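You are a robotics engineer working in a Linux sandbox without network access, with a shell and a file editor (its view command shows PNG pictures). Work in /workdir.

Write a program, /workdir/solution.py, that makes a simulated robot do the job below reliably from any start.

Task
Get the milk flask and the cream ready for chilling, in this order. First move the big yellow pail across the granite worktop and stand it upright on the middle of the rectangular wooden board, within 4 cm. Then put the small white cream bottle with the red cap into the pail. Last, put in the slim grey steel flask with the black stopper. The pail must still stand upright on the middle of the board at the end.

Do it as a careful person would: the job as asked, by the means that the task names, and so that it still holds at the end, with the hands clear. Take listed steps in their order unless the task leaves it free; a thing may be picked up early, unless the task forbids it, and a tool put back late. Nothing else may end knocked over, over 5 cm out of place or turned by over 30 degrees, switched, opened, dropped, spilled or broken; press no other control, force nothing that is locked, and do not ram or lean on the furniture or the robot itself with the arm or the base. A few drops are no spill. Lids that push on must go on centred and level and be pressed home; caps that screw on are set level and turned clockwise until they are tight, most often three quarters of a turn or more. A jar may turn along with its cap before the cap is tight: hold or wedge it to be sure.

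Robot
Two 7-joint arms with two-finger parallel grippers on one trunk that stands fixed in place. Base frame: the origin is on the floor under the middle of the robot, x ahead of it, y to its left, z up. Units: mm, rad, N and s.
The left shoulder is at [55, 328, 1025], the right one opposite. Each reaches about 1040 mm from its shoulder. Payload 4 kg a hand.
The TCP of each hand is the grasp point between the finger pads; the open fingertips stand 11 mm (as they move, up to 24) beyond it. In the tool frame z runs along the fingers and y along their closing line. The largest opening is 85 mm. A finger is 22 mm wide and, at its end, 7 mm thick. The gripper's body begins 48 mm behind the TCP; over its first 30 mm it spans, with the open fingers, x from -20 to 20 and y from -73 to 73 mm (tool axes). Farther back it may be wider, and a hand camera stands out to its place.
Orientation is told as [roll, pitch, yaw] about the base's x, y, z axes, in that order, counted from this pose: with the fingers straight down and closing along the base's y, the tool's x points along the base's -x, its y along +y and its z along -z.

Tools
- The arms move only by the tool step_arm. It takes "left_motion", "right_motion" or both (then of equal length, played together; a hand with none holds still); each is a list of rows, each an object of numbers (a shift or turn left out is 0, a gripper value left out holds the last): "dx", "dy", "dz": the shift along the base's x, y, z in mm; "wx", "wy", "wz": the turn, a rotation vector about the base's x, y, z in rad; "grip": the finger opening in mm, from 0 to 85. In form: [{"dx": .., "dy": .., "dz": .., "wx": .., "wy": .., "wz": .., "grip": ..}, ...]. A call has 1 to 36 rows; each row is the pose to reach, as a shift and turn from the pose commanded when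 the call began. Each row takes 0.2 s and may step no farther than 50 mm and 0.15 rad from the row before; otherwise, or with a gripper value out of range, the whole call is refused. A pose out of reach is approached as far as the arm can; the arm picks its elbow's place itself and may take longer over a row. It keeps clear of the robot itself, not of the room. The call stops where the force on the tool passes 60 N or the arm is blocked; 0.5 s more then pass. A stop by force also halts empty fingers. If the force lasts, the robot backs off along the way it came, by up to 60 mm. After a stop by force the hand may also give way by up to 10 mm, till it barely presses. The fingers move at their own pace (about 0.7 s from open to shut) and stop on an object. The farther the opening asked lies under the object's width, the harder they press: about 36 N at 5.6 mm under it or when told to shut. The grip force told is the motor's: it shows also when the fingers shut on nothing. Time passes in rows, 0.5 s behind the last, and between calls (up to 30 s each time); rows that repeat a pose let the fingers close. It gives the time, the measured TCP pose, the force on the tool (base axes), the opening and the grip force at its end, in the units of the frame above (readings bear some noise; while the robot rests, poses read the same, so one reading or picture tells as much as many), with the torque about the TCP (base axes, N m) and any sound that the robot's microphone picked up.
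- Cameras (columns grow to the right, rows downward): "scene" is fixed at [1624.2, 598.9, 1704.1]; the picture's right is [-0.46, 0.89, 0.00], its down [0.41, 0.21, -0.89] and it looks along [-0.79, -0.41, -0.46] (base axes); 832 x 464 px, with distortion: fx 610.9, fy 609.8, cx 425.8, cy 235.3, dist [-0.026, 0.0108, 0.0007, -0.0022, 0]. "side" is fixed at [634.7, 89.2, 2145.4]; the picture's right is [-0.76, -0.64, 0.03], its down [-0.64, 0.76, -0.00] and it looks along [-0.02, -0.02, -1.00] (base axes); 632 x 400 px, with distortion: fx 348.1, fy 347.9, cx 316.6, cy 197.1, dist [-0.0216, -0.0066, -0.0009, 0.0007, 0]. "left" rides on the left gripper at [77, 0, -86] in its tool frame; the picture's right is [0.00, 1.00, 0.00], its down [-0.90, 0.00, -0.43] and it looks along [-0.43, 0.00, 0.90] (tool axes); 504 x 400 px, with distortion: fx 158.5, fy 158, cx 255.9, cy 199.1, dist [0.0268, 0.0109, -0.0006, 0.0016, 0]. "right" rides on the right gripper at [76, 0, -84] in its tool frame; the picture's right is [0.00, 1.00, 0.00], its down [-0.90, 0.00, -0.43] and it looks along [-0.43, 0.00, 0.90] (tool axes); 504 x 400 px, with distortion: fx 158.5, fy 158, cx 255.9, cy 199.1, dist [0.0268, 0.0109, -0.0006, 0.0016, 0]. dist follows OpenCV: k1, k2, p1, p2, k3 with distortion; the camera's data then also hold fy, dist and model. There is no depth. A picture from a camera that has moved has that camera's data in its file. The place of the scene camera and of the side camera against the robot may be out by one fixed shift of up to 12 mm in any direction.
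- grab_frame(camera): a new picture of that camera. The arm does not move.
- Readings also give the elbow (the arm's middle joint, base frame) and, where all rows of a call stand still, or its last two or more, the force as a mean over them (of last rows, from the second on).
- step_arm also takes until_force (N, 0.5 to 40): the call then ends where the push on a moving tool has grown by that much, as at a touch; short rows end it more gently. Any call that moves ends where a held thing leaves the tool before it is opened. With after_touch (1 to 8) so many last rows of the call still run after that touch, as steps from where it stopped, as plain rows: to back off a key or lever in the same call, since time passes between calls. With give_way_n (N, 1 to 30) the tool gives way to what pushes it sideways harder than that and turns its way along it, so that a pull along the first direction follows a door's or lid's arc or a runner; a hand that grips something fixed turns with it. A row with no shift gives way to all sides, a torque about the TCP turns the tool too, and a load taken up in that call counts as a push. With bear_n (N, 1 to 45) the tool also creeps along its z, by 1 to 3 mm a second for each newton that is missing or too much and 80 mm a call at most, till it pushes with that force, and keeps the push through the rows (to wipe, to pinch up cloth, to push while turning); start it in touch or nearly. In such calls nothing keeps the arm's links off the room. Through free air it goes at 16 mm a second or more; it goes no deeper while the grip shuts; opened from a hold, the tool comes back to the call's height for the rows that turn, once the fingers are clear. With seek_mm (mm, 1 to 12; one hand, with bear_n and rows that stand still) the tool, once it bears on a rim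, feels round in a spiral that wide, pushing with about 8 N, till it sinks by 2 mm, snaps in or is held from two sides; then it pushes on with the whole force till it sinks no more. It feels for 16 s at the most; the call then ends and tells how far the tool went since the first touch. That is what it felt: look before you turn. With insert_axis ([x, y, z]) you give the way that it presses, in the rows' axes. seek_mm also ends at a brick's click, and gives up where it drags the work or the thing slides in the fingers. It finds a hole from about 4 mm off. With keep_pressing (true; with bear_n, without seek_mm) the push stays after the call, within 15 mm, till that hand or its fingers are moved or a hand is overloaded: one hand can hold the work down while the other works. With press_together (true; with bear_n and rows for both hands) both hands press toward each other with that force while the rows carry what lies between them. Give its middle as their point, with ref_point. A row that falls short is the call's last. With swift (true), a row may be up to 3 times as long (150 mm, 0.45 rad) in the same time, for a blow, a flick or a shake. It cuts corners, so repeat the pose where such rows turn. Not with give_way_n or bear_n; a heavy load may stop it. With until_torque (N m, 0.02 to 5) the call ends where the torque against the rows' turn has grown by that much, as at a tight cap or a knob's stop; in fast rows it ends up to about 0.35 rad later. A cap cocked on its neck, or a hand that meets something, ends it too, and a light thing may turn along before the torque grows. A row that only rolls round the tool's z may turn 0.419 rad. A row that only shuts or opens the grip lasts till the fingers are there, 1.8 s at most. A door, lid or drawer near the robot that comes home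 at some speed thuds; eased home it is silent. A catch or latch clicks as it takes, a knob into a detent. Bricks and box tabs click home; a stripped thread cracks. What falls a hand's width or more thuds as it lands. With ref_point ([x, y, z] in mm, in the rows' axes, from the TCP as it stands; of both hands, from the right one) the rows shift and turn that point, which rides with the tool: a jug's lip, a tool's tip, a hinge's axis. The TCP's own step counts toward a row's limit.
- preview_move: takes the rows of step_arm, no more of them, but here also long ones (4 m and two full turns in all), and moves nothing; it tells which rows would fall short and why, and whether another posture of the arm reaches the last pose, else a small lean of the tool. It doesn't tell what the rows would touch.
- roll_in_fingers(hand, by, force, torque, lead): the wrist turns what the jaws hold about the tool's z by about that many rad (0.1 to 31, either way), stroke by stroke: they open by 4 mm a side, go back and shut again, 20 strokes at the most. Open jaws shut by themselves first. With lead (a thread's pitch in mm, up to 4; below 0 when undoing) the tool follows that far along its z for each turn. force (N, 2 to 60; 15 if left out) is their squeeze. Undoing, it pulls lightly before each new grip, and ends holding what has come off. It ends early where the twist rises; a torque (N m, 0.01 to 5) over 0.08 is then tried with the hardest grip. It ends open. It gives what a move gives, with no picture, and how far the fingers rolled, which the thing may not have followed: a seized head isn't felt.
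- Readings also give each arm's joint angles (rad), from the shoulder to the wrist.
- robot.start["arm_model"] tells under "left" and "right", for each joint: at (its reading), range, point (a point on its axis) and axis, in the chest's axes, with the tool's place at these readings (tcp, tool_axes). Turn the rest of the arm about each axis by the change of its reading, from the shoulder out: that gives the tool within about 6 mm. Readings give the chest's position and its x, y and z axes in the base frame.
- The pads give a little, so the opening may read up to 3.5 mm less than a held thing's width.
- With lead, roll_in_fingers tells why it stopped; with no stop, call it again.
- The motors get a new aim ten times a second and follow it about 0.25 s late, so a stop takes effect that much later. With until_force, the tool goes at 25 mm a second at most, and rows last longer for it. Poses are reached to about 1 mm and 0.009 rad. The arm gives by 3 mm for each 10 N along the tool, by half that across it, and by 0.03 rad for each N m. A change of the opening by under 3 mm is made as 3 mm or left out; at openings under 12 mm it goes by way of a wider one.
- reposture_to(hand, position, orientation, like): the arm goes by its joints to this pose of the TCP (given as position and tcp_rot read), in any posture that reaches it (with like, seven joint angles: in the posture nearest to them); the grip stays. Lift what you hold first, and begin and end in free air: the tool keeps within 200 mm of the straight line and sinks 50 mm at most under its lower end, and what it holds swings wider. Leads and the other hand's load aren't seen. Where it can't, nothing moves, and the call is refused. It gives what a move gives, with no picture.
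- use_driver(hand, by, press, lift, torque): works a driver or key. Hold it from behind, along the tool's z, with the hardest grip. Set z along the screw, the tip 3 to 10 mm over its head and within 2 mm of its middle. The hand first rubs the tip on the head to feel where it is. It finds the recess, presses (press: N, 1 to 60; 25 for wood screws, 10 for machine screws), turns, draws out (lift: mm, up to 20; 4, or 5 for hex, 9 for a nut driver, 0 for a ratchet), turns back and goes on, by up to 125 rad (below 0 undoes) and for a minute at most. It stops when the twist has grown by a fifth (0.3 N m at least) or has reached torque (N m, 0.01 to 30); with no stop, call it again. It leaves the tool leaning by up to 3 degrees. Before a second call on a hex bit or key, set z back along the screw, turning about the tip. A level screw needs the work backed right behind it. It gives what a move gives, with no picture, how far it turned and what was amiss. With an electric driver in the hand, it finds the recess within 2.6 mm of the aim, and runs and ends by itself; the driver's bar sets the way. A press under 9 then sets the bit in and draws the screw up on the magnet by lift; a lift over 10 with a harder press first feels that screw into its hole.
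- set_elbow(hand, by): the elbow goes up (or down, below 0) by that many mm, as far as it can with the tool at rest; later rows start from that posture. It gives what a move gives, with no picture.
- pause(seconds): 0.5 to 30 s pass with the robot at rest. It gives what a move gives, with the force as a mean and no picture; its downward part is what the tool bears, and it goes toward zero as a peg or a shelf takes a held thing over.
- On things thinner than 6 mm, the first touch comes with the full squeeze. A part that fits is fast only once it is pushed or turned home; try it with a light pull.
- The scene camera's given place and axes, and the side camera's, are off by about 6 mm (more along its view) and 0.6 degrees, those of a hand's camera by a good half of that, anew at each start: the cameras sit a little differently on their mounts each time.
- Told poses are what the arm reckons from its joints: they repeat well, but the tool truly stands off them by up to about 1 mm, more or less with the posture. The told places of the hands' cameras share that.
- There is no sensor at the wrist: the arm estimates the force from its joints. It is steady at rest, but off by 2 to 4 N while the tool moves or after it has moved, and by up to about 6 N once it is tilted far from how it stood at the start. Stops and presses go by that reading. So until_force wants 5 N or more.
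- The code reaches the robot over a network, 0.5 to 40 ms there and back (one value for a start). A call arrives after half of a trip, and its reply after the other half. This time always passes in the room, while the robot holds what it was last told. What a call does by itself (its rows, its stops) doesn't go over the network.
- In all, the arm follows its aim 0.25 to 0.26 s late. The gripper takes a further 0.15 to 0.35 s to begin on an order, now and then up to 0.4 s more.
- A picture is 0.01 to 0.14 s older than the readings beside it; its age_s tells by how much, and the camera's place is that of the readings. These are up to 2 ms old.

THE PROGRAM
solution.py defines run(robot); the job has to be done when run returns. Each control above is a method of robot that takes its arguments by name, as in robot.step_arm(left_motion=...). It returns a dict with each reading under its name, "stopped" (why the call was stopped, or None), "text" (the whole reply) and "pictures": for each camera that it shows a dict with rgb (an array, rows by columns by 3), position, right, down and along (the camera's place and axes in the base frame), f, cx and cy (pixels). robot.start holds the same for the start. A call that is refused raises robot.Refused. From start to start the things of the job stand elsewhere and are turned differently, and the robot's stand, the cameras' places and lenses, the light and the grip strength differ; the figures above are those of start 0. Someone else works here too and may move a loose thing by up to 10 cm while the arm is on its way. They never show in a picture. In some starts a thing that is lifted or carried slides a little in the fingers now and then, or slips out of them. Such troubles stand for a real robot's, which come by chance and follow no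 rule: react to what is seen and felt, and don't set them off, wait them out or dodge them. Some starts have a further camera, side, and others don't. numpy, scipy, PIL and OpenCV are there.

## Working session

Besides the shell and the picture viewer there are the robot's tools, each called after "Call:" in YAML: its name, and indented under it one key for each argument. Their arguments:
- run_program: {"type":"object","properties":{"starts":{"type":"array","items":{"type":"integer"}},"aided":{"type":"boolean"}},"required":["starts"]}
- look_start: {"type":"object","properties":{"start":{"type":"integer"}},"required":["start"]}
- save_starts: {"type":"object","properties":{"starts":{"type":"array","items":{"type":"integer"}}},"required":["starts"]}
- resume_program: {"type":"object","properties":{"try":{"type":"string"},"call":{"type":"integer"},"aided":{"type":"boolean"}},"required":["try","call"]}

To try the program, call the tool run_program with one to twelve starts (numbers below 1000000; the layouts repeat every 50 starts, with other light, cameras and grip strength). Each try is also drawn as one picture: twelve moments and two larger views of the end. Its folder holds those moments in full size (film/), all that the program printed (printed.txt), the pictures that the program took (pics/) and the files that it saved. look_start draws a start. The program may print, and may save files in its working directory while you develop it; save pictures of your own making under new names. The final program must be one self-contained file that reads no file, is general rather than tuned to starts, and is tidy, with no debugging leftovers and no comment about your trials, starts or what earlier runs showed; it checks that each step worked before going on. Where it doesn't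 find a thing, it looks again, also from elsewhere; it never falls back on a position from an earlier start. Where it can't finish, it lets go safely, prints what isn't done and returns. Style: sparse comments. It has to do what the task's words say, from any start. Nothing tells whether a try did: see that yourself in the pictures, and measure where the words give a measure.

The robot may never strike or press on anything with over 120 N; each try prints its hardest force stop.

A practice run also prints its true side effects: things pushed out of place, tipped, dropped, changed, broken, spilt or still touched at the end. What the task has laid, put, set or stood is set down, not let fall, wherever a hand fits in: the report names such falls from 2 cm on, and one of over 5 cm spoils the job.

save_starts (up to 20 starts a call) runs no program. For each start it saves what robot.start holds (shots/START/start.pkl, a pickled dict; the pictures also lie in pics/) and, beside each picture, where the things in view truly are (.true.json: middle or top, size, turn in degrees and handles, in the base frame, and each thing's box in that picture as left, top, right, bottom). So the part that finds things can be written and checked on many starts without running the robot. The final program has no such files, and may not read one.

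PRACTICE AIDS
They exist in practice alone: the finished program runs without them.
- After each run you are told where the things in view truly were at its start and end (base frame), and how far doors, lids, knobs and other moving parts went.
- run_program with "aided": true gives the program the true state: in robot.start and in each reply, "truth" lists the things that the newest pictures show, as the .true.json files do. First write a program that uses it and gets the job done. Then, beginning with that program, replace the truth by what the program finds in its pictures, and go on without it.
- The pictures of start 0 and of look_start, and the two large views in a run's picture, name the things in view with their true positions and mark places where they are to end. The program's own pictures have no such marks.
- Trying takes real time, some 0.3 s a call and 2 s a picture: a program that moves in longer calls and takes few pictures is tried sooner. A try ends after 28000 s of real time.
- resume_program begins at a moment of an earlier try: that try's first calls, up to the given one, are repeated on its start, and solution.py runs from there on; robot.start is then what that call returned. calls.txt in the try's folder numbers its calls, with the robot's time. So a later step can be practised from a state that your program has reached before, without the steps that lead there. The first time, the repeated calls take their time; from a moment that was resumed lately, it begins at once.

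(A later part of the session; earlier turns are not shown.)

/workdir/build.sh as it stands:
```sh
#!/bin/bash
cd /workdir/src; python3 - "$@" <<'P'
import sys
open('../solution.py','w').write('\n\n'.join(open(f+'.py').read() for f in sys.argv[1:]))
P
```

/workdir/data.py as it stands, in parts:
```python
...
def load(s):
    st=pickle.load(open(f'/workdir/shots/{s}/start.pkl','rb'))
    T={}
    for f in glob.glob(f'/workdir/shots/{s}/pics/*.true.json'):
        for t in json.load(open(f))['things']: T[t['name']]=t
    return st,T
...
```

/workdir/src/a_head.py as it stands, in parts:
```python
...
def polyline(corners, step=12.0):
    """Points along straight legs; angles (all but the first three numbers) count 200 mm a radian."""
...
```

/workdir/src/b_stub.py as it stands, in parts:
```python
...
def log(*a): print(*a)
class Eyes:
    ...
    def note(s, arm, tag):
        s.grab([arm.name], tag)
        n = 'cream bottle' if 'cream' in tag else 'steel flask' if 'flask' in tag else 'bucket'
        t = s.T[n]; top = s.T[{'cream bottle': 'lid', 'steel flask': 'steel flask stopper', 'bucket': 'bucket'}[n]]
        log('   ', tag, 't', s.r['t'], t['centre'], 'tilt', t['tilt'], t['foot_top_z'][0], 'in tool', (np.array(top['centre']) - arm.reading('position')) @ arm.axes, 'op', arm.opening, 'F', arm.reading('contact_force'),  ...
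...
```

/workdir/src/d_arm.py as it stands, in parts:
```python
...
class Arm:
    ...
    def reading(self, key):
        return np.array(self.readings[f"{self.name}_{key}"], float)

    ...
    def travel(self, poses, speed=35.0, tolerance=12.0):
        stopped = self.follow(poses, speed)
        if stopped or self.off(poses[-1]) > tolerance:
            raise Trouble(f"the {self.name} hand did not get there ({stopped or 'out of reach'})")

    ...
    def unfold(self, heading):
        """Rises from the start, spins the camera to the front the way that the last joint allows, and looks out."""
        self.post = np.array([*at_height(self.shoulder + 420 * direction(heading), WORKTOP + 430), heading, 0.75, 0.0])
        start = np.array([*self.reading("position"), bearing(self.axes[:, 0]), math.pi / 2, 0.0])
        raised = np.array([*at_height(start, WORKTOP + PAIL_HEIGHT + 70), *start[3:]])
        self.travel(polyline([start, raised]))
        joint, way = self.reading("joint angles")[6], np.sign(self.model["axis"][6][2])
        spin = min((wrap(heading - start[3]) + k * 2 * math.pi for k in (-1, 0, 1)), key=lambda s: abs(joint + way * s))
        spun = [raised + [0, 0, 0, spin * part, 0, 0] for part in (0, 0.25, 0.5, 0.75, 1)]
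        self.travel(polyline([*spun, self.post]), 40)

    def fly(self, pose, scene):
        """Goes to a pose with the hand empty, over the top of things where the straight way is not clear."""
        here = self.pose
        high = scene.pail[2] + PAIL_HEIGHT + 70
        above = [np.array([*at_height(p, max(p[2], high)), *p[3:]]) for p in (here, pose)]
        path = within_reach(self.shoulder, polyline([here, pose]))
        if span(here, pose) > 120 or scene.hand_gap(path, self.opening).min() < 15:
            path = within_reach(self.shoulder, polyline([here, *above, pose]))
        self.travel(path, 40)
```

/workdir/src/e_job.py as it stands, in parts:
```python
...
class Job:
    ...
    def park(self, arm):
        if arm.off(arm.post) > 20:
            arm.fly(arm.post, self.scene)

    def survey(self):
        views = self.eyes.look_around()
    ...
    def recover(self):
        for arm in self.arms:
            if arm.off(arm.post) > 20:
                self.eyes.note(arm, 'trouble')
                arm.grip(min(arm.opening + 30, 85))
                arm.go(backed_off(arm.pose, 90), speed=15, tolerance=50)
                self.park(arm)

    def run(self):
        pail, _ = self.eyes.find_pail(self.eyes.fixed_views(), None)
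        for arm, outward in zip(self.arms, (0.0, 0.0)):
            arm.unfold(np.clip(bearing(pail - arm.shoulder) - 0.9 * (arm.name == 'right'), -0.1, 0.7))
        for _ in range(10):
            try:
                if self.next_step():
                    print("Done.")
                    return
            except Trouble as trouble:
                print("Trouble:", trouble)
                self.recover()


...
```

Call:
run_program:
  starts: [0,1]
  aided: true

```text
start 0: the program ran to its end; ended at 261 s after 203 calls; force stops 0; side effects: kettle plug was pushed out of place; steel flask was dropped, not set down; steel flask was let fall 10 cm into its place; picture: runs/010_start0/film.png
truly, at the start (base frame, mm): bucket middle [627.0, 311.0, 1032.0], turned -140.0 degrees; wooden board middle [810.0, 81.0, 908.0], turned 40.0 degrees; cream bottle middle [721.0, -206.0, 984.0], turned 29.0 degrees; pail top [627.0, 311.0, 904.0], turned -140.0 degrees; steel flask middle [809.0, -292.0, 1017.0], turned 40.0 degrees; bucket handle middle [541.0, 413.0, 1138.0], turned to 93.0 degrees (shut 93.0, open -93.0); oven temperature knob middle [376.0, -417.0, 792.0], turned to 0.0 degrees (shut 0.0, open 255.0); oven timer knob middle [478.0, -331.0, 792.0], turned to 0.0 degrees (shut 0.0, open 240.0); black scarf middle [233.0, 624.0, 946.0], its own corners [[237.0, 806.0, 903.0], [110.0, 648.0, 846.0], [234.0, 502.0, 851.0], [401.0, 593.0, 906.0]], 46% lying open; lid middle [721.0, -206.0, 1063.0], turned 29.0 degrees; oven function knob middle [270.0, -506.0, 792.0], turned to 0.0 degrees (shut 0.0, open 120.0); bombilla straw middle [682.0, 585.0, 990.0], turned 62.0 degrees; steel flask stopper middle [809.0, -292.0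, 1127.0], turned 40.0 degrees
truly, at the end (base frame, mm): bucket middle [806.0, 72.0, 1048.0], turned -164.0 degrees; wooden board middle [810.0, 81.0, 908.0], turned 40.0 degrees; cream bottle middle [830.0, 30.0, 1004.0], turned 37.0 degrees; pail top [806.0, 72.0, 920.0], turned -164.0 degrees; steel flask middle [874.0, -132.0, 940.0], turned -76.0 degrees; bucket handle middle [769.0, 200.0, 1154.0], turned to 93.0 degrees (shut 93.0, open -93.0)
truly, parts that move: bucket handle turns from 93 (shut) to -93 (open) degrees: 93 at the start, 93 to 93 on the way, 93 at the end; oven temperature knob turns from 0 (shut) to 255 (open) degrees: 0 at the start, 0 to 0 on the way, 0 at the end; oven timer knob turns from 0 (shut) to 240 (open) degrees: 0 at the start, 0 to 0 on the way, 0 at the end; oven function knob turns from 0 (shut) to 120 (open) degrees: 0 at the start, 0 to 0 on the way, 0 at the end; kettle switch turns from 0 (shut) to 14 (open) degrees: 0 at the start, 0 to 14 on the way, 14 at the end; kettle lid turns from 0 (shut) to 82 (open) degrees: -0 at the start, -0 to -0 on the way, -0 at the end
, [806.0, 72.0, 1048.0], 0) ('wooden', [810.0, 81.0, 908.0], 0) ('cream ', [830.0, 30.0, 1004.0], 0) ('steel ', [874.0, -132.0, 940.0], 93)
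plan steel flask ideal 17.7 direct 17.7
carry steel flask right pitch 43 skews 24 0 [810.4 113.8 920. ] room 18 drop 0
    steel flask shut t 181.9 [874.0, -132.0, 940.0] tilt 93 888.0 in tool [-67.4  27.5 210.5] op 0.0 F [ 2.1  0.7 -2.2] q [ 2.9 -1.1  1.6  0.6  1.1  1.2  0.2]
Trouble: the fingers missed the steel flask
    trouble t 181.9 [806.0, 72.0, 1048.0] tilt 0 916.0 in tool [  -8.7 -202.8  107.3] op 0.0 F [ 2.1  0.7 -2.2] q [ 2.9 -1.1  1.6  0.6  1.1  1.2  0.2]
SURVEY ('bucket', [806.0, 72.0, 1048.0], 0) ('wooden', [810.0, 81.0, 908.0], 0) ('cream ', [830.0, 30.0, 1004.0], 0) ('steel ', [874.0, -132.0, 940.0], 93)
plan steel flask ideal 17.7 direct 17.7
carry steel flask right pitch 43 skews 24 0 [810.4 113.8 920. ] room 18 drop 0
    steel flask shut t 205.4 [874.0, -132.0, 940.0] tilt 93 888.0 in tool [-68.4  26.4 211.5] op 0.0 F [ 1.1 -0.3 -3.2] q [ 3.  -1.1  1.6  0.6  1.1  1.2  0.2]
Trouble: the fingers missed the steel flask
    trouble t 205.4 [806.0, 72.0, 1048.0] tilt 0 916.0 in tool [  -8.6 -203.2  107.3] op 0.0 F [ 1.1 -0.3 -3.2] q [ 3.  -1.1  1.6  0.6  1.1  1.2  0.2]
SURVEY ('bucket', [806.0, 72.0, 1048.0], 0) ('wooden', [810.0, 81.0, 908.0], 0) ('cream ', [830.0, 30.0, 1004.0], 0) ('steel ', [874.0, -132.0, 940.0], 93)
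plan steel flask ideal 17.7 direct 17.7
carry steel flask right pitch 43 skews 24 0 [810.4 113.8 920. ] room 18 drop 0
    steel flask shut t 228.9 [874.0, -132.0, 940.0] tilt 93 888.0 in tool [-68.9  26.8 211.9] op 0.0 F [ 3.3 -0.2 -2.7] q [ 2.9 -1.1  1.6  0.6  1.1  1.1  0.2]
Trouble: the fingers missed the steel flask
    trouble t 228.9 [806.0, 72.0, 1048.0] tilt 0 916.0 in tool [  -9.1 -202.7  107.6] op 0.0 F [ 3.3 -0.2 -2.7] q [ 2.9 -1.1  1.6  0.6  1.1  1.1  0.2]
SURVEY ('bucket', [806.0, 72.0, 1048.0], 0) ('wooden', [810.0, 81.0, 908.0], 0) ('cream ', [830.0, 30.0, 1004.0], 0) ('steel ', [874.0, -132.0, 940.0], 93)
plan steel flask ideal 17.7 direct 17.7
carry steel flask right pitch 43 skews 24 0 [810.4 113.8 920. ] room 18 drop 0
    steel flask shut t 253.2 [874.0, -132.0, 940.0] tilt 93 888.0 in tool [-68.2  27.1 210.7] op 0.0 F [ 1.5 -0.6 -1.8] q [ 2.9 -1.1  1.6  0.6  1.1  1.1  0.2]
Trouble: the fingers missed the steel flask
    trouble t 253.2 [806.0, 72.0, 1048.0] tilt 0 916.0 in tool [  -8.4 -202.9  107.5] op 0.0 F [ 1.5 -0.6 -1.8] q [ 2.9 -1.1  1.6  0.6  1.1  1.1  0.2]

start 1: the program ran to its end; ended at 260 s after 188 calls; force stops 0; side effects: kettle plug was pushed out of place; picture: runs/010_start1/film.png
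truly, at the start (base frame, mm): bucket middle [573.0, 358.0, 1032.0], turned -136.0 degrees; wooden board middle [782.0, 170.0, 908.0], turned -136.0 degrees; cream bottle middle [725.0, -222.0, 984.0], turned -167.0 degrees; pail top [573.0, 358.0, 904.0], turned -136.0 degrees; steel flask middle [847.0, -430.0, 1017.0], turned -60.0 degrees; bucket handle middle [481.0, 453.0, 1138.0], turned to 93.0 degrees (shut 93.0, open -93.0); oven temperature knob middle [372.0, -386.0, 792.0], turned to 0.0 degrees (shut 0.0, open 255.0); oven timer knob middle [469.0, -292.0, 792.0], turned to 0.0 degrees (shut 0.0, open 240.0); lid middle [725.0, -222.0, 1063.0], turned -167.0 degrees; oven function knob middle [273.0, -481.0, 792.0], turned to 0.0 degrees (shut 0.0, open 120.0); black scarf middle [159.0, 644.0, 946.0], its own corners [[150.0, 825.0, 903.0], [34.0, 659.0, 846.0], [168.0, 522.0, 851.0], [328.0, 624.0, 906.0]], 46% lying open; bombilla straw middle [610.0, 635.0, 990.0], turned 66.0 degrees; steel mate cup middle [614.0, 655.0, 945.0], turned -136.0 degrees
truly, at the end (base frame, mm): bucket middle [780.0, 162.0, 1048.0], turned -147.0 degrees; wooden board middle [782.0, 170.0, 908.0], turned -136.0 degrees; cream bottle middle [805.0, 122.0, 1004.0], turned -154.0 degrees; steel flask middle [897.0, -34.0, 936.0], turned -8.0 degrees; bucket handle middle [707.0, 273.0, 1154.0], turned to 93.0 degrees (shut 93.0, open -93.0)
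truly, parts that move: bucket handle turns from 93 (shut) to -93 (open) degrees: 93 at the start, 93 to 93 on the way, 93 at the end; oven temperature knob turns from 0 (shut) to 255 (open) degrees: 0 at the start, 0 to 0 on the way, 0 at the end; oven timer knob turns from 0 (shut) to 240 (open) degrees: 0 at the start, 0 to 0 on the way, 0 at the end; oven function knob turns from 0 (shut) to 120 (open) degrees: 0 at the start, 0 to 0 on the way, 0 at the end; kettle lid turns from 0 (shut) to 82 (open) degrees: -0 at the start, -0 to -0 on the way, -0 at the end; kettle switch turns from 0 (shut) to 14 (open) degrees: 0 at the start, 0 to 14 on the way, 14 at the end; cup cupboard right door turns from 0 (shut) to 100 (open) degrees: 0 at the start, 0 to 0 on the way, 0 at the end
2 F [-0.6  1.4  1.3] q [ 3.1 -1.1  1.7  0.6  1.1  1.   0.1]
SURVEY ('bucket', [780.0, 162.0, 1048.0], 0) ('wooden', [782.0, 170.0, 908.0], 0) ('cream ', [805.0, 122.0, 1004.0], 0) ('steel ', [897.0, -34.0, 936.0], 90)
plan steel flask ideal 16.8 direct 16.8
carry steel flask right pitch 37 skews 18 12 [775.6 203.8 920. ] room 17 drop 0
Trouble: the right hand did not get there (out of reach)
    trouble t 170.3 [780.0, 162.0, 1048.0] tilt 0 916.0 in tool [ -50.9 -227.9   96.2] op 85.2 F [-0.2 -0.4  0.6] q [ 3.1 -1.1  1.7  0.6  1.1  1.   0.1]
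SURVEY ('bucket', [780.0, 162.0, 1048.0], 0) ('wooden', [782.0, 170.0, 908.0], 0) ('cream ', [805.0, 122.0, 1004.0], 0) ('steel ', [897.0, -34.0, 936.0], 90)
plan steel flask ideal 16.8 direct 16.8
carry steel flask right pitch 37 skews 18 12 [775.6 203.8 920. ] room 17 drop 0
Trouble: the right hand did not get there (out of reach)
    trouble t 190.9 [780.0, 162.0, 1048.0] tilt 0 916.0 in tool [ -51.3 -226.5   99. ] op 85.2 F [-1.8 -0.4  0.4] q [ 3.1 -1.1  1.6  0.6  1.1  1.   0.1]
SURVEY ('bucket', [780.0, 162.0, 1048.0], 0) ('wooden', [782.0, 170.0, 908.0], 0) ('cream ', [805.0, 122.0, 1004.0], 0) ('steel ', [897.0, -34.0, 936.0], 90)
plan steel flask ideal 16.8 direct 16.8
carry steel flask right pitch 37 skews 18 12 [775.6 203.8 920. ] room 17 drop 0
Trouble: the right hand did not get there (out of reach)
    trouble t 212.0 [780.0, 162.0, 1048.0] tilt 0 916.0 in tool [ -51.6 -227.6   95.8] op 85.2 F [-0.4 -0.4  1.1] q [ 3.1 -1.1  1.7  0.6  1.1  1.   0.1]
SURVEY ('bucket', [780.0, 162.0, 1048.0], 0) ('wooden', [782.0, 170.0, 908.0], 0) ('cream ', [805.0, 122.0, 1004.0], 0) ('steel ', [897.0, -34.0, 936.0], 90)
plan steel flask ideal 16.8 direct 16.8
carry steel flask right pitch 37 skews 18 12 [775.6 203.8 920. ] room 17 drop 0
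Trouble: the right hand did not get there (out of reach)
    trouble t 232.8 [780.0, 162.0, 1048.0] tilt 0 916.0 in tool [ -50.2 -226.5   97.3] op 85.2 F [-1.4  0.2  0. ] q [ 3.1 -1.1  1.7  0.6  1.1  1.   0.2]
SURVEY ('bucket', [780.0, 162.0, 1048.0], 0) ('wooden', [782.0, 170.0, 908.0], 0) ('cream ', [805.0, 122.0, 1004.0], 0) ('steel ', [897.0, -34.0, 936.0], 90)
plan steel flask ideal 16.8 direct 16.8
carry steel flask right pitch 37 skews 18 12 [775.6 203.8 920. ] room 17 drop 0
Trouble: the right hand did not get there (out of reach)
    trouble t 253.7 [780.0, 162.0, 1048.0] tilt 0 916.0 in tool [ -51.4 -227.3   96.2] op 85.2 F [-0.5 -0.6  0.5] q [ 3.1 -1.1  1.7  0.6  1.1  1.   0.1]
```

```bash
cd /workdir && head -42 runs/010_start0/printed.txt; echo ------; head -42 runs/010_start1/printed.txt
```

```text
SURVEY ('bucket', [627.0, 311.0, 1032.0], 0) ('wooden', [810.0, 81.0, 908.0], 0) ('cream ', [721.0, -206.0, 984.0], 0) ('steel ', [809.0, -292.0, 1017.0], 0)
haul left (50, 17, 0.19) 1 [-100. -120. -230.] [810.  81. 916.]
Trouble: the pail has moved
    trouble t 23.1 [648.0, 252.0, 1032.0] tilt 0 900.0 in tool [-90.5 -64.4 156.5] op 50.5 F [-2.4  0.2  1.5] q [-2.2 -0.2 -2.4  1.4  0.   0.9 -0. ]
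SURVEY ('bucket', [648.0, 252.0, 1032.0], 0) ('wooden', [810.0, 81.0, 908.0], 0) ('cream ', [721.0, -206.0, 984.0], 0) ('steel ', [809.0, -292.0, 1017.0], 0)
haul left (50, 17, 0.19) 1 [-103. -123. -233.] [810.  81. 916.]
    pail shut t 38.4 [651.0, 253.0, 1033.0] tilt 0 900.0 in tool [ -81.9 -117.1  101.6] op 11.6 F [-4.4  1.6  1.5] q [-2.1 -0.3 -2.4  1.5 -0.1  0.7 -0. ]
    pail lifted t 41.1 [646.0, 251.0, 1081.0] tilt 1 946.0 in tool [-96.2 -93.1 111.8] op 9.9 F [-1.5 -0.1 -6.2] q [-2.1 -0.3 -2.3  1.3  0.1  0.9 -0.1]
    pail over t 44.5 [810.0, 84.0, 1082.0] tilt 0 948.0 in tool [-95.2 -92.4 112.4] op 9.9 F [-3.4  2.9 -4.1] q [-2.4 -0.7 -2.6  0.7 -0.2  1.1  0.3]
    pail down t 47.4 [809.0, 77.0, 1052.0] tilt 2 913.0 in tool [ -85.7 -111.   104.6] op 11.3 F [-3.9 -0.8  4.7] q [-2.5 -0.7 -2.6  0.8 -0.4  1.   0.3]
    pail left t 51.8 [806.0, 72.0, 1048.0] tilt 0 916.0 in tool [-109.3 -101.   184.8] op 44.1 F [-3.1  0.7  2.2] q [-2.5 -0.6 -2.5  0.6 -0.5  1.3  0.3]
SURVEY ('bucket', [806.0, 72.0, 1048.0], 0) ('wooden', [810.0, 81.0, 908.0], 0) ('cream ', [721.0, -206.0, 984.0], 0) ('steel ', [809.0, -292.0, 1017.0], 0)
plan cream bottle ideal 20.8 direct 20.8
carry cream bottle left pitch 47 skews 0 -12 [830.5  29.6 920. ] room 19 drop 0
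    cream bottle shut t 68.4 [721.0, -206.0, 984.0] tilt 0 900.0 in tool [-0.2  0.3  9.8] op 33.1 F [-2.1  0.4  2.6] q [-2.3 -0.9 -2.6  0.7 -0.6  0.9  0.3]
    cream bottle lifted t 70.3 [720.0, -205.0, 1034.0] tilt 0 950.0 in tool [-1.2  0.7 10.4] op 33.1 F [-2.9  0.9 -0.9] q [-2.4 -0.9 -2.6  0.5 -0.6  1.   0.2]
route room 21 tilt 9
    cream bottle over t 75.7 [749.0, 64.0, 1292.0] tilt 9 1203.0 in tool [-2.1 -0.4 10.5] op 33.1 F [-1.7 -0.8 -1. ] q [-2.8 -0.6 -2.6  0.3 -0.8  1.4  0.4]
    cream bottle low t 81.2 [830.0, 31.0, 1016.0] tilt 0 932.0 in tool [-2.5  0.6 10. ] op 33.1 F [-2.7  1.1 -1. ] q [-2.7 -0.8 -2.5  0.7 -0.8  1.   0.6]
set down None [-0.3 -0.   1.7] [-3.2  1.   5.7]
    cream bottle opened t 85.5 [830.0, 30.0, 1004.0] tilt 0 920.0 in tool [-2.3 -0.1 11.8] op 51.9 F [-4.1  1.2  2.6] q [-2.7 -0.8 -2.5  0.8 -0.9  1.   0.6]
    cream bottle left t 88.2 [830.0, 30.0, 1004.0] tilt 0 920.0 in tool [-29.4  -0.  155.8] op 51.9 F [-2.3  1.1  2.2] q [-2.7 -0.6 -2.5  0.7 -0.8  1.2  0.6]
SURVEY ('bucket', [806.0, 72.0, 1048.0], 0) ('wooden', [810.0, 81.0, 908.0], 0) ('cream ', [830.0, 30.0, 1004.0], 0) ('steel ', [809.0, -292.0, 1017.0], 0)
plan steel flask ideal 17.7 direct 17.7
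carry steel flask right pitch 43 skews 0 0 [810.4 113.8 920. ] room 18 drop 0
    steel flask shut t 107.8 [810.0, -292.0, 1018.0] tilt 0 900.0 in tool [ 1.2 -1.3  1.1] op 67.6 F [ 2.1 -0.8 -0.1] q [ 2.7 -0.7  2.2  1.2  0.9  0.7 -0.5]
    steel flask lifted t 109.8 [809.0, -290.0, 1066.0] tilt 0 948.0 in tool [ 1.  -1.3  1.7] op 67.6 F [ 3.6 -1.4 -6.1] q [ 2.7 -0.6  2.2  1.1  0.8  0.8 -0.4]
route room 14 tilt 14
Trouble: the right hand did not get there (out of reach)
    trouble t 113.3 [806.0, 72.0, 1048.0] tilt 0 916.0 in tool [-174.  -257.6  283.1] op 67.6 F [ 1.9  0.7 -4.2] q [ 3.1 -0.7  1.7  0.4  1.2  1.5 -0.2]
SURVEY ('bucket', [806.0, 72.0, 1048.0], 0) ('wooden', [810.0, 81.0, 908.0], 0) ('cream ', [830.0, 30.0, 1004.0], 0) ('steel ', [874.0, -132.0, 940.0], 93)
plan steel flask ideal 17.7 direct 17.7
carry steel flask right pitch 43 skews 24 0 [810.4 113.8 920. ] room 18 drop 0
    steel flask shut t 134.2 [874.0, -132.0, 940.0] tilt 93 888.0 in tool [-67.1  27.6 211.4] op 0.0 F [ 0.5 -0.5 -2.5] q [ 3.  -1.1  1.5  0.5  1.1  1.2  0.3]
Trouble: the fingers missed the steel flask
    trouble t 134.2 [806.0, 72.0, 1048.0] tilt 0 916.0 in tool [  -7.8 -202.6  108. ] op 0.0 F [ 0.5 -0.5 -2.5] q [ 3.  -1.1  1.5  0.5  1.1  1.2  0.3]
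SURVEY ('bucket', [806.0, 72.0, 1048.0], 0) ('wooden', [810.0, 81.0, 908.0], 0) ('cream ', [830.0, 30.0, 1004.0], 0) ('steel ', [874.0, -132.0, 940.0], 93)
plan steel flask ideal 17.7 direct 17.7
carry steel flask right pitch 43 skews 24 0 [810.4 113.8 920. ] room 18 drop 0
    steel flask shut t 157.9 [874.0, -132.0, 940.0] tilt 93 888.0 in tool [-67.7  27.  211.1] op 0.0 F [ 2.8 -0.8 -4.4] q [ 2.9 -1.1  1.5  0.6  1.1  1.2  0.2]
Trouble: the fingers missed the steel flask
    trouble t 157.9 [806.0, 72.0, 1048.0] tilt 0 916.0 in tool [  -9.7 -203.2  107.2] op 0.0 F [ 2.8 -0.8 -4.4] q [ 2.9 -1.1  1.5  0.6  1.1  1.2  0.2]
------
SURVEY ('bucket', [573.0, 358.0, 1032.0], 0) ('wooden', [782.0, 170.0, 908.0], 0) ('cream ', [725.0, -222.0, 984.0], 0) ('steel ', [847.0, -430.0, 1017.0], 0)
haul left (50, 17, 0.19) 1 [ -96. -106. -226.] [782. 170. 916.]
    pail shut t 26.4 [577.0, 360.0, 1033.0] tilt 0 900.0 in tool [ -80.3 -118.   102.8] op 11.6 F [-2.2  2.2  1.5] q [-2.  -0.1 -2.3  1.7  0.2  0.7 -0.2]
    pail lifted t 29.2 [572.0, 356.0, 1079.0] tilt 1 944.0 in tool [-96.2 -91.8 113.5] op 10.0 F [-2.7  2.3 -6.7] q [-1.9 -0.1 -2.2  1.6  0.4  0.9 -0.3]
    pail over t 33.1 [783.0, 172.0, 1082.0] tilt 1 947.0 in tool [-95.6 -92.7 113.1] op 10.0 F [-3.3  1.5 -4.4] q [-2.4 -0.7 -2.6  0.7 -0.1  1.1  0. ]
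    pail down t 36.1 [782.0, 167.0, 1051.0] tilt 2 914.0 in tool [ -85.3 -110.7  105.1] op 11.2 F [-2.1  0.2  1.1] q [-2.4 -0.6 -2.6  0.9 -0.2  1.   0. ]
    pail left t 40.9 [780.0, 162.0, 1048.0] tilt 0 916.0 in tool [-110.9 -103.6  183.6] op 44.0 F [ 0.2  1.1 -0.9] q [-2.5 -0.6 -2.5  0.7 -0.3  1.2  0. ]
SURVEY ('bucket', [780.0, 162.0, 1048.0], 0) ('wooden', [782.0, 170.0, 908.0], 0) ('cream ', [725.0, -222.0, 984.0], 0) ('steel ', [847.0, -430.0, 1017.0], 0)
plan cream bottle ideal 20.2 direct 20.2
carry cream bottle left pitch 49 skews 0 -12 [804.5 119.6 920. ] room 20 drop 0
    cream bottle shut t 60.9 [724.0, -222.0, 984.0] tilt 0 900.0 in tool [-1.3  0.  10. ] op 33.2 F [-2.   0.9 -1.9] q [-2.4 -1.  -2.6  0.5 -0.6  1.   0.2]
    cream bottle lifted t 62.9 [724.0, -220.0, 1033.0] tilt 1 948.0 in tool [-1.7  0.2 10.7] op 33.2 F [-2.   0.6 -3.7] q [-2.4 -1.  -2.6  0.3 -0.6  1.2  0.1]
route room 21 tilt 6
    cream bottle over t 68.9 [725.0, 144.0, 1294.0] tilt 6 1206.0 in tool [-1.1 -0.3 10.3] op 33.2 F [-1.9  0.3 -3.6] q [-2.9 -0.6 -2.5  0.3 -0.8  1.6  0.3]
    cream bottle low t 74.1 [804.0, 120.0, 1017.0] tilt 0 933.0 in tool [-1.2  0.1 10.2] op 33.2 F [-3.1  0.9 -3.2] q [-2.7 -0.7 -2.5  1.  -0.8  1.   0.7]
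set down None [-0.2  0.3  0.9] [-1.4  0.9  0.8]
    cream bottle opened t 78.6 [805.0, 122.0, 1004.0] tilt 0 920.0 in tool [-1.6 -2.3 11.2] op 52.0 F [-1.5  0.7 -0.5] q [-2.7 -0.7 -2.5  1.  -0.9  1.   0.7]
    cream bottle left t 81.4 [805.0, 122.0, 1004.0] tilt 0 920.0 in tool [-29.9  -1.4 156. ] op 52.0 F [-0.3  0.1 -2.4] q [-2.7 -0.5 -2.4  0.9 -0.8  1.2  0.6]
SURVEY ('bucket', [780.0, 162.0, 1048.0], 0) ('wooden', [782.0, 170.0, 908.0], 0) ('cream ', [805.0, 122.0, 1004.0], 0) ('steel ', [847.0, -430.0, 1017.0], 0)
plan steel flask ideal 16.8 direct 16.8
carry steel flask right pitch 37 skews 0 12 [775.6 203.8 920. ] room 17 drop 0
    steel flask shut t 101.3 [847.0, -430.0, 1018.0] tilt 0 900.0 in tool [ 2.3 -0.1  0.6] op 67.6 F [ 0.7 -1.4  0.4] q [ 2.5 -0.7  2.3  1.2  1.   0.6 -0.6]
    steel flask lifted t 103.3 [848.0, -430.0, 1068.0] tilt 0 951.0 in tool [ 1.7 -0.4  1.6] op 67.6 F [-0.5  0.6 -2.9] q [ 2.5 -0.7  2.2  1.1  1.   0.8 -0.5]
route room 15 tilt 13
Trouble: the right hand did not get there (out of reach)
    trouble t 107.7 [780.0, 162.0, 1048.0] tilt 0 916.0 in tool [-192.7 -279.   295.2] op 67.6 F [-0.2 -1.1 -2.9] q [ 3.1 -0.7  1.7  0.4  1.1  1.4 -0.1]
SURVEY ('bucket', [780.0, 162.0, 1048.0], 0) ('wooden', [782.0, 170.0, 908.0], 0) ('cream ', [805.0, 122.0, 1004.0], 0) ('steel ', [897.0, -34.0, 936.0], 90)
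plan steel flask ideal 16.8 direct 16.8
carry steel flask right pitch 37 skews 18 12 [775.6 203.8 920. ] room 17 drop 0
Trouble: the right hand did not get there (out of reach)
    trouble t 128.8 [780.0, 162.0, 1048.0] tilt 0 916.0 in tool [ -51.8 -225.9   95.2] op 85.2 F [-0.2  0.2  0.9] q [ 3.1 -1.1  1.7  0.6  1.1  1.   0.1]
SURVEY ('bucket', [780.0, 162.0, 1048.0], 0) ('wooden', [782.0, 170.0, 908.0], 0) ('cream ', [805.0, 122.0, 1004.0], 0) ('steel ', [897.0, -34.0, 936.0], 90)
plan steel flask ideal 16.8 direct 16.8
carry steel flask right pitch 37 skews 18 12 [775.6 203.8 920. ] room 17 drop 0
Trouble: the right hand did not get there (out of reach)
    trouble t 149.9 [780.0, 162.0, 1048.0] tilt 0 916.0 in tool [ -51.2 -226.7   99.1] op 85.2 F [-0.6  1.4  1.3] q [ 3.1 -1.1  1.7  0.6  1.1  1.   0.1]
SURVEY ('bucket', [780.0, 162.0, 1048.0], 0) ('wooden', [782.0, 170.0, 908.0], 0) ('cream ', [805.0, 122.0, 1004.0], 0) ('steel ', [897.0, -34.0, 936.0], 90)
plan steel flask ideal 16.8 direct 16.8
carry steel flask right pitch 37 skews 18 12 [775.6 203.8 920. ] room 17 drop 0
Trouble: the right hand did not get there (out of reach)
    trouble t 170.3 [780.0, 162.0, 1048.0] tilt 0 916.0 in tool [ -50.9 -227.9   96.2] op 85.2 F [-0.2 -0.4  0.6] q [ 3.1 -1.1  1.7  0.6  1.1  1.   0.1]
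SURVEY ('bucket', [780.0, 162.0, 1048.0], 0) ('wooden', [782.0, 170.0, 908.0], 0) ('cream ', [805.0, 122.0, 1004.0], 0) ('steel ', [897.0, -34.0, 936.0], 90)
```

View /workdir/runs/010_start0/film.png

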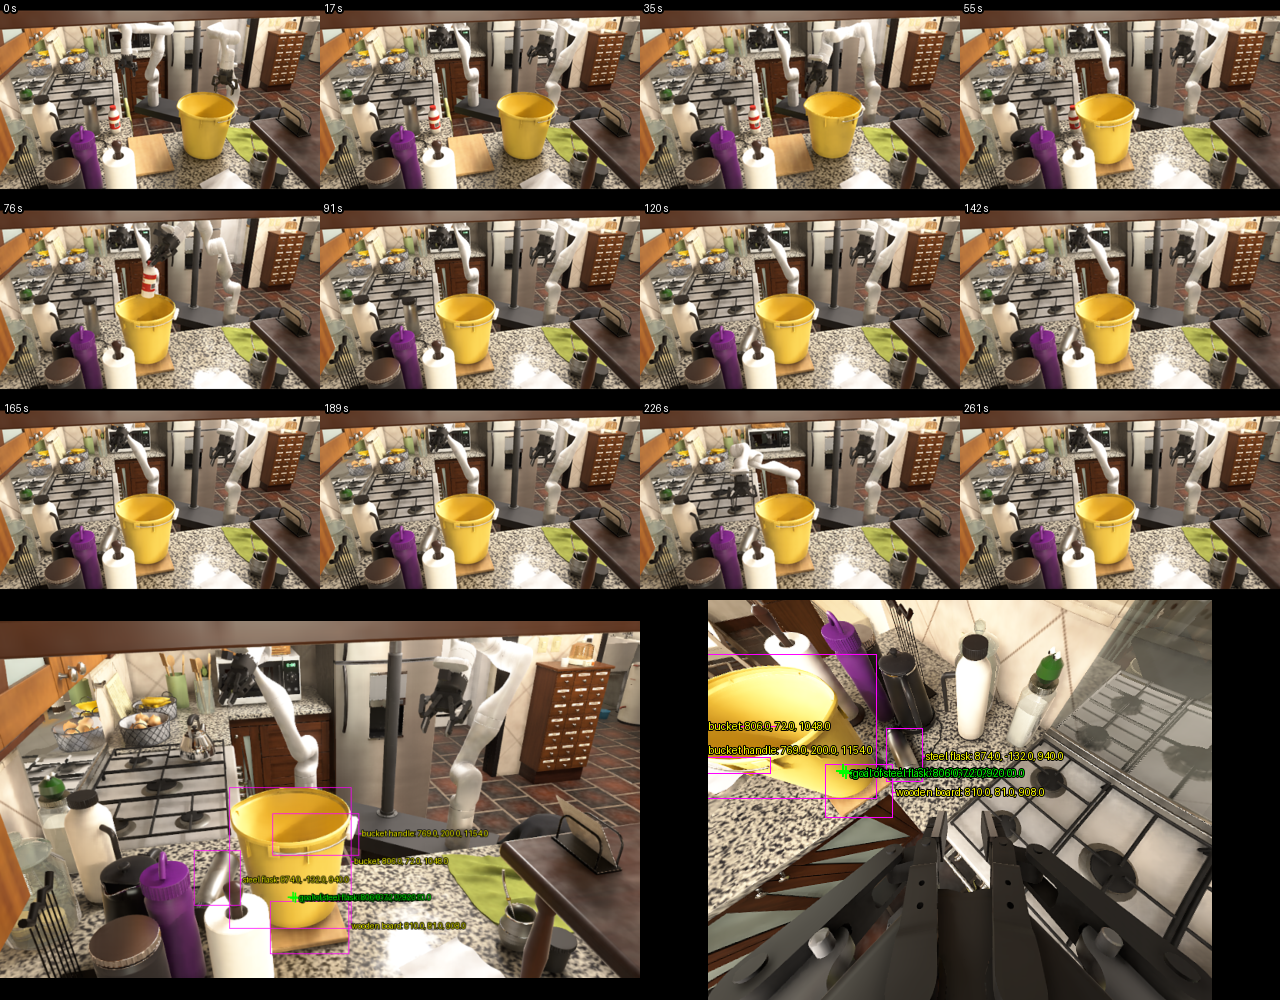

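```bash
cd /workdir && python3 -c "
from data import *
st,T=load(0)
for n in ('left','right'):
    m=st['arm_model'][n]
    for k in m: print(n,k,np.array(m[k]).round(3).tolist())
"; grep -n "" runs/010_start0/calls.txt | sed -n 84,100p | cut -c1-260
```

```text
left at [-1.903, -0.36, -1.353, 1.568, -0.353, 1.649, -2.606]
left range [[-3.054, 3.054], [-2.199, 2.199], [-3.054, 3.054], [0.035, 2.531], [-3.054, 3.054], [-2.042, 2.042], [-3.054, 3.054]]
left point [[60.0, 330.0, -128.4], [54.9, 328.2, 0.0], [73.1, 256.0, 196.9], [100.4, 180.8, 391.5], [282.4, 281.8, 405.7], [373.3, 335.5, 414.1], [373.5, 335.4, 246.6]]
left axis [[0.0, 0.0, -1.0], [-0.945, -0.326, 0.0], [0.115, -0.333, 0.936], [-0.502, 0.793, 0.344], [0.858, 0.508, 0.079], [-0.51, 0.86, 0.0], [0.001, 0.0, -1.0]]
84:84 109.8 s grab_frame
85:85 113.3 s step_arm
86:86 113.4 s grab_frame
87:87 114.9 s step_arm
88:88 117.2 s step_arm
89:89 119.7 s step_arm
90:90 119.8 s grab_frame
91:91 119.8 s grab_frame
92:92 119.8 s grab_frame
93:93 119.8 s grab_frame
94:94 123.9 s step_arm
95:95 127.3 s step_arm
96:96 127.3 s grab_frame
97:97 129.0 s step_arm
98:98 129.0 s grab_frame
99:99 130.6 s step_arm
100:100 130.6 s grab_frameTraceback (most recent call last):
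  File "<string>", line 6, in <module>
    for k in m: print(n,k,np.array(m[k]).round(3).tolist())
                          ~~~~~~~~~~~~~~~~~~~~^^^
numpy._core._exceptions._UFuncOutputCastingError: Cannot cast ufunc 'multiply' output from dtype('float64') to dtype('bool') with casting rule 'same_kind'
```

```bash
cd /workdir && python3 -c "
from data import *
st,T=load(0)
for n in ('left','right'):
    m=st['arm_model'][n]
    for k in m: print(n,k,m[k])
"; python3 - <<'E'
import pickle,glob,numpy as np
np.set_printoptions(suppress=True,precision=2,linewidth=200)
for f in sorted(glob.glob('/workdir/runs/010_start0/d*.pkl'))[:38]:
    d=pickle.load(open(f,'rb')); r=d['readings']
    print(f[-8:],d['tag'][:20].ljust(20),np.array(r['left_joint angles']),np.array(r['left_elbow']).round(),np.array(r['right_joint angles']),np.array(r['right_elbow']).round())
E
```

```text
left at [-1.90276, -0.36041, -1.35298, 1.56818, -0.35256, 1.64881, -2.6063]
left range [[-3.05433, 3.05433], [-2.19911, 2.19911], [-3.05433, 3.05433], [0.03491, 2.53073], [-3.05433, 3.05433], [-2.04204, 2.04204], [-3.05433, 3.05433]]
left point [[60.0, 330.0, -128.4], [54.9, 328.2, 0.0], [73.1, 256.0, 196.9], [100.4, 180.8, 391.5], [282.4, 281.8, 405.7], [373.3, 335.5, 414.1], [373.5, 335.4, 246.6]]
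left axis [[0.0, 0.0, -1.0], [-0.9454, -0.3259, 0.0], [0.1149, -0.3334, 0.9358], [-0.5021, 0.7933, 0.3443], [0.8575, 0.5085, 0.0787], [-0.5101, 0.8601, 0.0], [0.0006, 0.0004, -1.0]]
left slides [False, False, False, False, False, False, False]
left tcp [373.6, 335.5, 104.6]
left tool_axes [[-1.0, 0.0, -0.0006], [0.0, 1.0, 0.0004], [0.0006, 0.0004, -1.0]]
right at [1.38998, 0.36477, 1.93766, 1.62193, -0.34069, 1.65003, -2.60002]
right range [[-3.05433, 3.05433], [-2.19911, 2.19911], [-3.05433, 3.05433], [0.03491, 2.53073], [-3.05433, 3.05433], [-2.04204, 2.04204], [-3.05433, 3.05433]]
right point [[60.0, -330.0, -128.4], [65.3, -331.0, 0.0], [85.1, -258.3, 196.5], [101.8, -179.4, 390.9], [283.0, -281.6, 405.5], [373.5, -336.0, 414.0], [373.7, -335.9, 246.6]]
right axis [[0.0, 0.0, 1.0], [-0.9837, 0.1798, 0.0], [-0.0642, -0.351, -0.9342], [0.5097, 0.7933, -0.3331], [-0.8536, 0.5148, -0.0801], [0.5165, 0.8563, 0.0], [-0.0008, 0.0005, 1.0]]
right slides [False, False, False, False, False, False, False]
right tcp [373.8, -336.0, 104.5]
right tool_axes [[-1.0, 0.0011, -0.0008], [0.0011, 1.0, -0.0005], [0.0008, -0.0005, -1.0]]
d001.pkl survey               [-2.2   0.3  -2.54  1.45  0.39  1.14 -0.27] [ -24.  417. 1428.] [ 1.13 -0.39  0.61  1.48  0.63  1.25 -0.49] [  -1. -476. 1415.]
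d002.pkl track pail           [-2.22 -0.2  -2.4   1.24 -0.    1.06 -0.03] [ 100.  250. 1436.] [ 1.13 -0.39  0.61  1.48  0.63  1.26 -0.49] [  -1. -475. 1415.]
d003.pkl track pail           [-2.22 -0.18 -2.42  1.43  0.01  0.88 -0.03] [  96.  255. 1438.] [ 1.13 -0.39  0.61  1.48  0.63  1.26 -0.49] [  -1. -475. 1415.]
d004.pkl trouble              [-2.22 -0.18 -2.42  1.43  0.01  0.88 -0.03] [  96.  255. 1438.] [ 1.13 -0.39  0.61  1.48  0.63  1.26 -0.49] [  -1. -475. 1415.]
d005.pkl survey               [-2.13  0.31 -2.52  1.45  0.43  1.16 -0.3 ] [ -20.  426. 1427.] [ 1.13 -0.39  0.61  1.48  0.63  1.26 -0.49] [  -1. -475. 1415.]
d006.pkl track pail           [-2.2  -0.29 -2.4   1.14 -0.07  1.08 -0.03] [ 119.  220. 1427.] [ 1.13 -0.39  0.61  1.48  0.63  1.26 -0.49] [  -1. -475. 1415.]
d007.pkl track pail           [-2.19 -0.28 -2.42  1.32 -0.06  0.92 -0.02] [ 116.  223. 1428.] [ 1.13 -0.39  0.61  1.48  0.63  1.26 -0.49] [  -1. -475. 1415.]
d008.pkl track pail           [-2.16 -0.29 -2.39  1.5  -0.08  0.73 -0.01] [ 115.  218. 1427.] [ 1.13 -0.39  0.61  1.48  0.63  1.26 -0.49] [  -1. -475. 1415.]
d009.pkl pail shut            [-2.15 -0.29 -2.37  1.5  -0.06  0.73 -0.03] [ 114.  216. 1426.] [ 1.13 -0.39  0.61  1.48  0.63  1.26 -0.49] [  -1. -475. 1415.]
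d010.pkl pail lifted          [-2.06 -0.33 -2.32  1.33  0.1   0.91 -0.07] [ 111.  200. 1422.] [ 1.13 -0.39  0.61  1.48  0.63  1.26 -0.49] [  -1. -475. 1415.]
d011.pkl pail over            [-2.43 -0.69 -2.62  0.68 -0.23  1.09  0.29] [ 254.  139. 1346.] [ 1.13 -0.39  0.61  1.48  0.63  1.26 -0.49] [  -1. -475. 1415.]
d012.pkl pail down            [-2.46 -0.68 -2.61  0.78 -0.41  1.03  0.33] [ 257.  149. 1350.] [ 1.13 -0.39  0.61  1.48  0.63  1.26 -0.49] [  -1. -475. 1415.]
d013.pkl pail left            [-2.49 -0.64 -2.52  0.59 -0.48  1.27  0.31] [ 251.  162. 1360.] [ 1.13 -0.39  0.61  1.48  0.63  1.26 -0.49] [  -1. -475. 1415.]
d014.pkl survey               [-2.15  0.31 -2.53  1.46  0.43  1.14 -0.3 ] [ -23.  426. 1426.] [ 1.13 -0.39  0.61  1.48  0.63  1.26 -0.49] [  -1. -475. 1415.]
d015.pkl track cream bottle   [-2.31 -0.66 -2.61  0.73 -0.48  1.07  0.23] [ 222.  126. 1355.] [ 1.13 -0.39  0.61  1.48  0.63  1.26 -0.49] [  -1. -475. 1415.]
d016.pkl track cream bottle   [-2.31 -0.74 -2.6   0.77 -0.53  0.97  0.26] [ 239.  107. 1334.] [ 1.13 -0.39  0.61  1.48  0.63  1.26 -0.49] [  -1. -475. 1415.]
d017.pkl track cream bottle   [-2.32 -0.81 -2.61  0.74 -0.56  0.92  0.27] [ 256.   93. 1312.] [ 1.13 -0.39  0.61  1.48  0.63  1.26 -0.49] [  -1. -475. 1415.]
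d018.pkl track cream bottle   [-2.33 -0.89 -2.61  0.71 -0.6   0.88  0.27] [ 275.   80. 1286.] [ 1.13 -0.39  0.61  1.48  0.63  1.26 -0.49] [  -1. -475. 1415.]
d019.pkl cream bottle shut    [-2.33 -0.89 -2.6   0.71 -0.6   0.88  0.27] [ 275.   79. 1287.] [ 1.13 -0.39  0.61  1.48  0.63  1.26 -0.49] [  -1. -475. 1415.]
d020.pkl cream bottle lifted  [-2.36 -0.9  -2.57  0.52 -0.59  1.04  0.2 ] [ 284.   85. 1283.] [ 1.13 -0.39  0.61  1.48  0.63  1.26 -0.49] [  -1. -475. 1415.]
d021.pkl cream bottle over    [-2.85 -0.62 -2.58  0.26 -0.8   1.45  0.36] [ 293.  242. 1364.] [ 1.13 -0.39  0.61  1.48  0.63  1.25 -0.49] [  -1. -475. 1415.]
d022.pkl cream bottle low     [-2.68 -0.84 -2.52  0.72 -0.85  1.03  0.61] [ 336.  175. 1302.] [ 1.13 -0.39  0.61  1.48  0.63  1.25 -0.49] [  -1. -475. 1415.]
d023.pkl cream bottle opened  [-2.67 -0.84 -2.52  0.76 -0.86  1.    0.63] [ 335.  172. 1302.] [ 1.13 -0.39  0.61  1.48  0.63  1.25 -0.49] [  -1. -475. 1415.]
d024.pkl cream bottle left    [-2.68 -0.64 -2.48  0.75 -0.79  1.21  0.58] [ 279.  201. 1361.] [ 1.13 -0.39  0.61  1.48  0.63  1.25 -0.49] [  -1. -475. 1415.]
d025.pkl survey               [-2.23  0.3  -2.56  1.46  0.38  1.13 -0.26] [ -28.  416. 1428.] [ 1.13 -0.39  0.61  1.48  0.63  1.25 -0.49] [  -1. -475. 1415.]
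d026.pkl track steel flask    [-2.23  0.3  -2.56  1.46  0.37  1.13 -0.26] [ -27.  416. 1428.] [ 2.49 -0.43  2.03  1.2   0.66  0.95 -0.38] [ 205. -422. 1409.]
d027.pkl track steel flask    [-2.23  0.3  -2.56  1.46  0.37  1.13 -0.26] [ -27.  416. 1428.] [ 2.58 -0.52  2.12  1.23  0.74  0.84 -0.42] [ 239. -425. 1394.]
d028.pkl track steel flask    [-2.23  0.3  -2.56  1.46  0.37  1.13 -0.26] [ -27.  416. 1428.] [ 2.63 -0.58  2.18  1.23  0.81  0.79 -0.48] [ 266. -427. 1379.]
d029.pkl track steel flask    [-2.23  0.3  -2.56  1.46  0.37  1.13 -0.26] [ -27.  416. 1428.] [ 2.68 -0.66  2.22  1.22  0.87  0.73 -0.51] [ 294. -430. 1361.]
d030.pkl steel flask shut     [-2.23  0.3  -2.56  1.46  0.37  1.13 -0.26] [ -27.  416. 1428.] [ 2.68 -0.66  2.22  1.22  0.88  0.74 -0.51] [ 294. -428. 1360.]
d031.pkl steel flask lifted   [-2.23  0.3  -2.56  1.46  0.37  1.13 -0.26] [ -27.  416. 1428.] [ 2.7  -0.64  2.19  1.1   0.81  0.85 -0.42] [ 289. -423. 1366.]
d032.pkl trouble              [-2.23  0.3  -2.56  1.46  0.37  1.13 -0.26] [ -27.  416. 1428.] [ 3.05 -0.69  1.74  0.38  1.2   1.48 -0.18] [ 324. -341. 1353.]
d033.pkl survey               [-2.22  0.3  -2.56  1.46  0.37  1.13 -0.26] [ -27.  416. 1428.] [ 1.59 -0.55  0.65  1.49  0.98  1.49 -0.74] [  70. -547. 1385.]
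d034.pkl track steel flask    [-2.22  0.3  -2.56  1.46  0.37  1.13 -0.26] [ -27.  416. 1428.] [ 2.85 -0.93  1.47  0.52  1.07  1.37  0.26] [ 384. -414. 1280.]
d035.pkl track steel flask    [-2.22  0.3  -2.56  1.46  0.38  1.13 -0.26] [ -27.  416. 1428.] [ 2.86 -1.01  1.5   0.59  1.1   1.26  0.22] [ 402. -415. 1255.]
d036.pkl track steel flask    [-2.22  0.3  -2.56  1.46  0.38  1.13 -0.26] [ -27.  416. 1428.] [ 2.9  -1.06  1.52  0.6   1.13  1.2   0.22] [ 416. -407. 1236.]
d037.pkl track steel flask    [-2.22  0.3  -2.56  1.46  0.38  1.13 -0.26] [ -27.  416. 1428.] [ 2.96 -1.12  1.55  0.54  1.15  1.18  0.26] [ 432. -387. 1213.]
d038.pkl steel flask shut     [-2.22  0.3  -2.56  1.46  0.38  1.13 -0.26] [ -27.  416. 1428.] [ 2.96 -1.12  1.55  0.54  1.15  1.17  0.26] [ 432. -387. 1213.]
```

```bash
cd /workdir && python3 - <<'E'
import re
p='src/d_arm.py'; s=open(p).read()
s=s.replace('''        self.travel(polyline([*spun, self.post]), 40)
''','''        self.travel(polyline([*spun, self.post]), 40)
        self.square_up()

    def square_up(self):
        """At its post, turns the shoulder joints to mid-range, where they have room to both sides."""
        joints = self.reading("joint angles")
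        facing = self.post[3] * self.model["axis"][0][2]
        if max(abs(joints[0] - facing), abs(joints[2])) > 0.5:
            self.readings.update(self.robot.reposture_to(
                hand=self.name, position=self.reading("position").tolist(), orientation=self.reading("tcp_rot").tolist(),
                like=[facing, -0.2, 0.0, 1.45, 0.0, 1.1, 0.0]))
            log('square', self.name, joints, self.reading('joint angles'))
''')
open(p,'w').write(s)
p='src/e_job.py'; s=open(p).read()
s=s.replace('''            arm.fly(arm.post, self.scene)
''','''            arm.fly(arm.post, self.scene)
            arm.square_up()
''')
s=s.replace('''                self.eyes.note(arm, 'trouble')
''','''                self.eyes.note(arm, 'trouble')
                if arm.reading('grip_force') > 10 and arm.opening > 3: raise SystemExit
''').replace('range(10)','range(7)')
open(p,'w').write(s)
E
./build.sh a_head c_plan b_stub d_arm e_job
```

```text
(no output)
```

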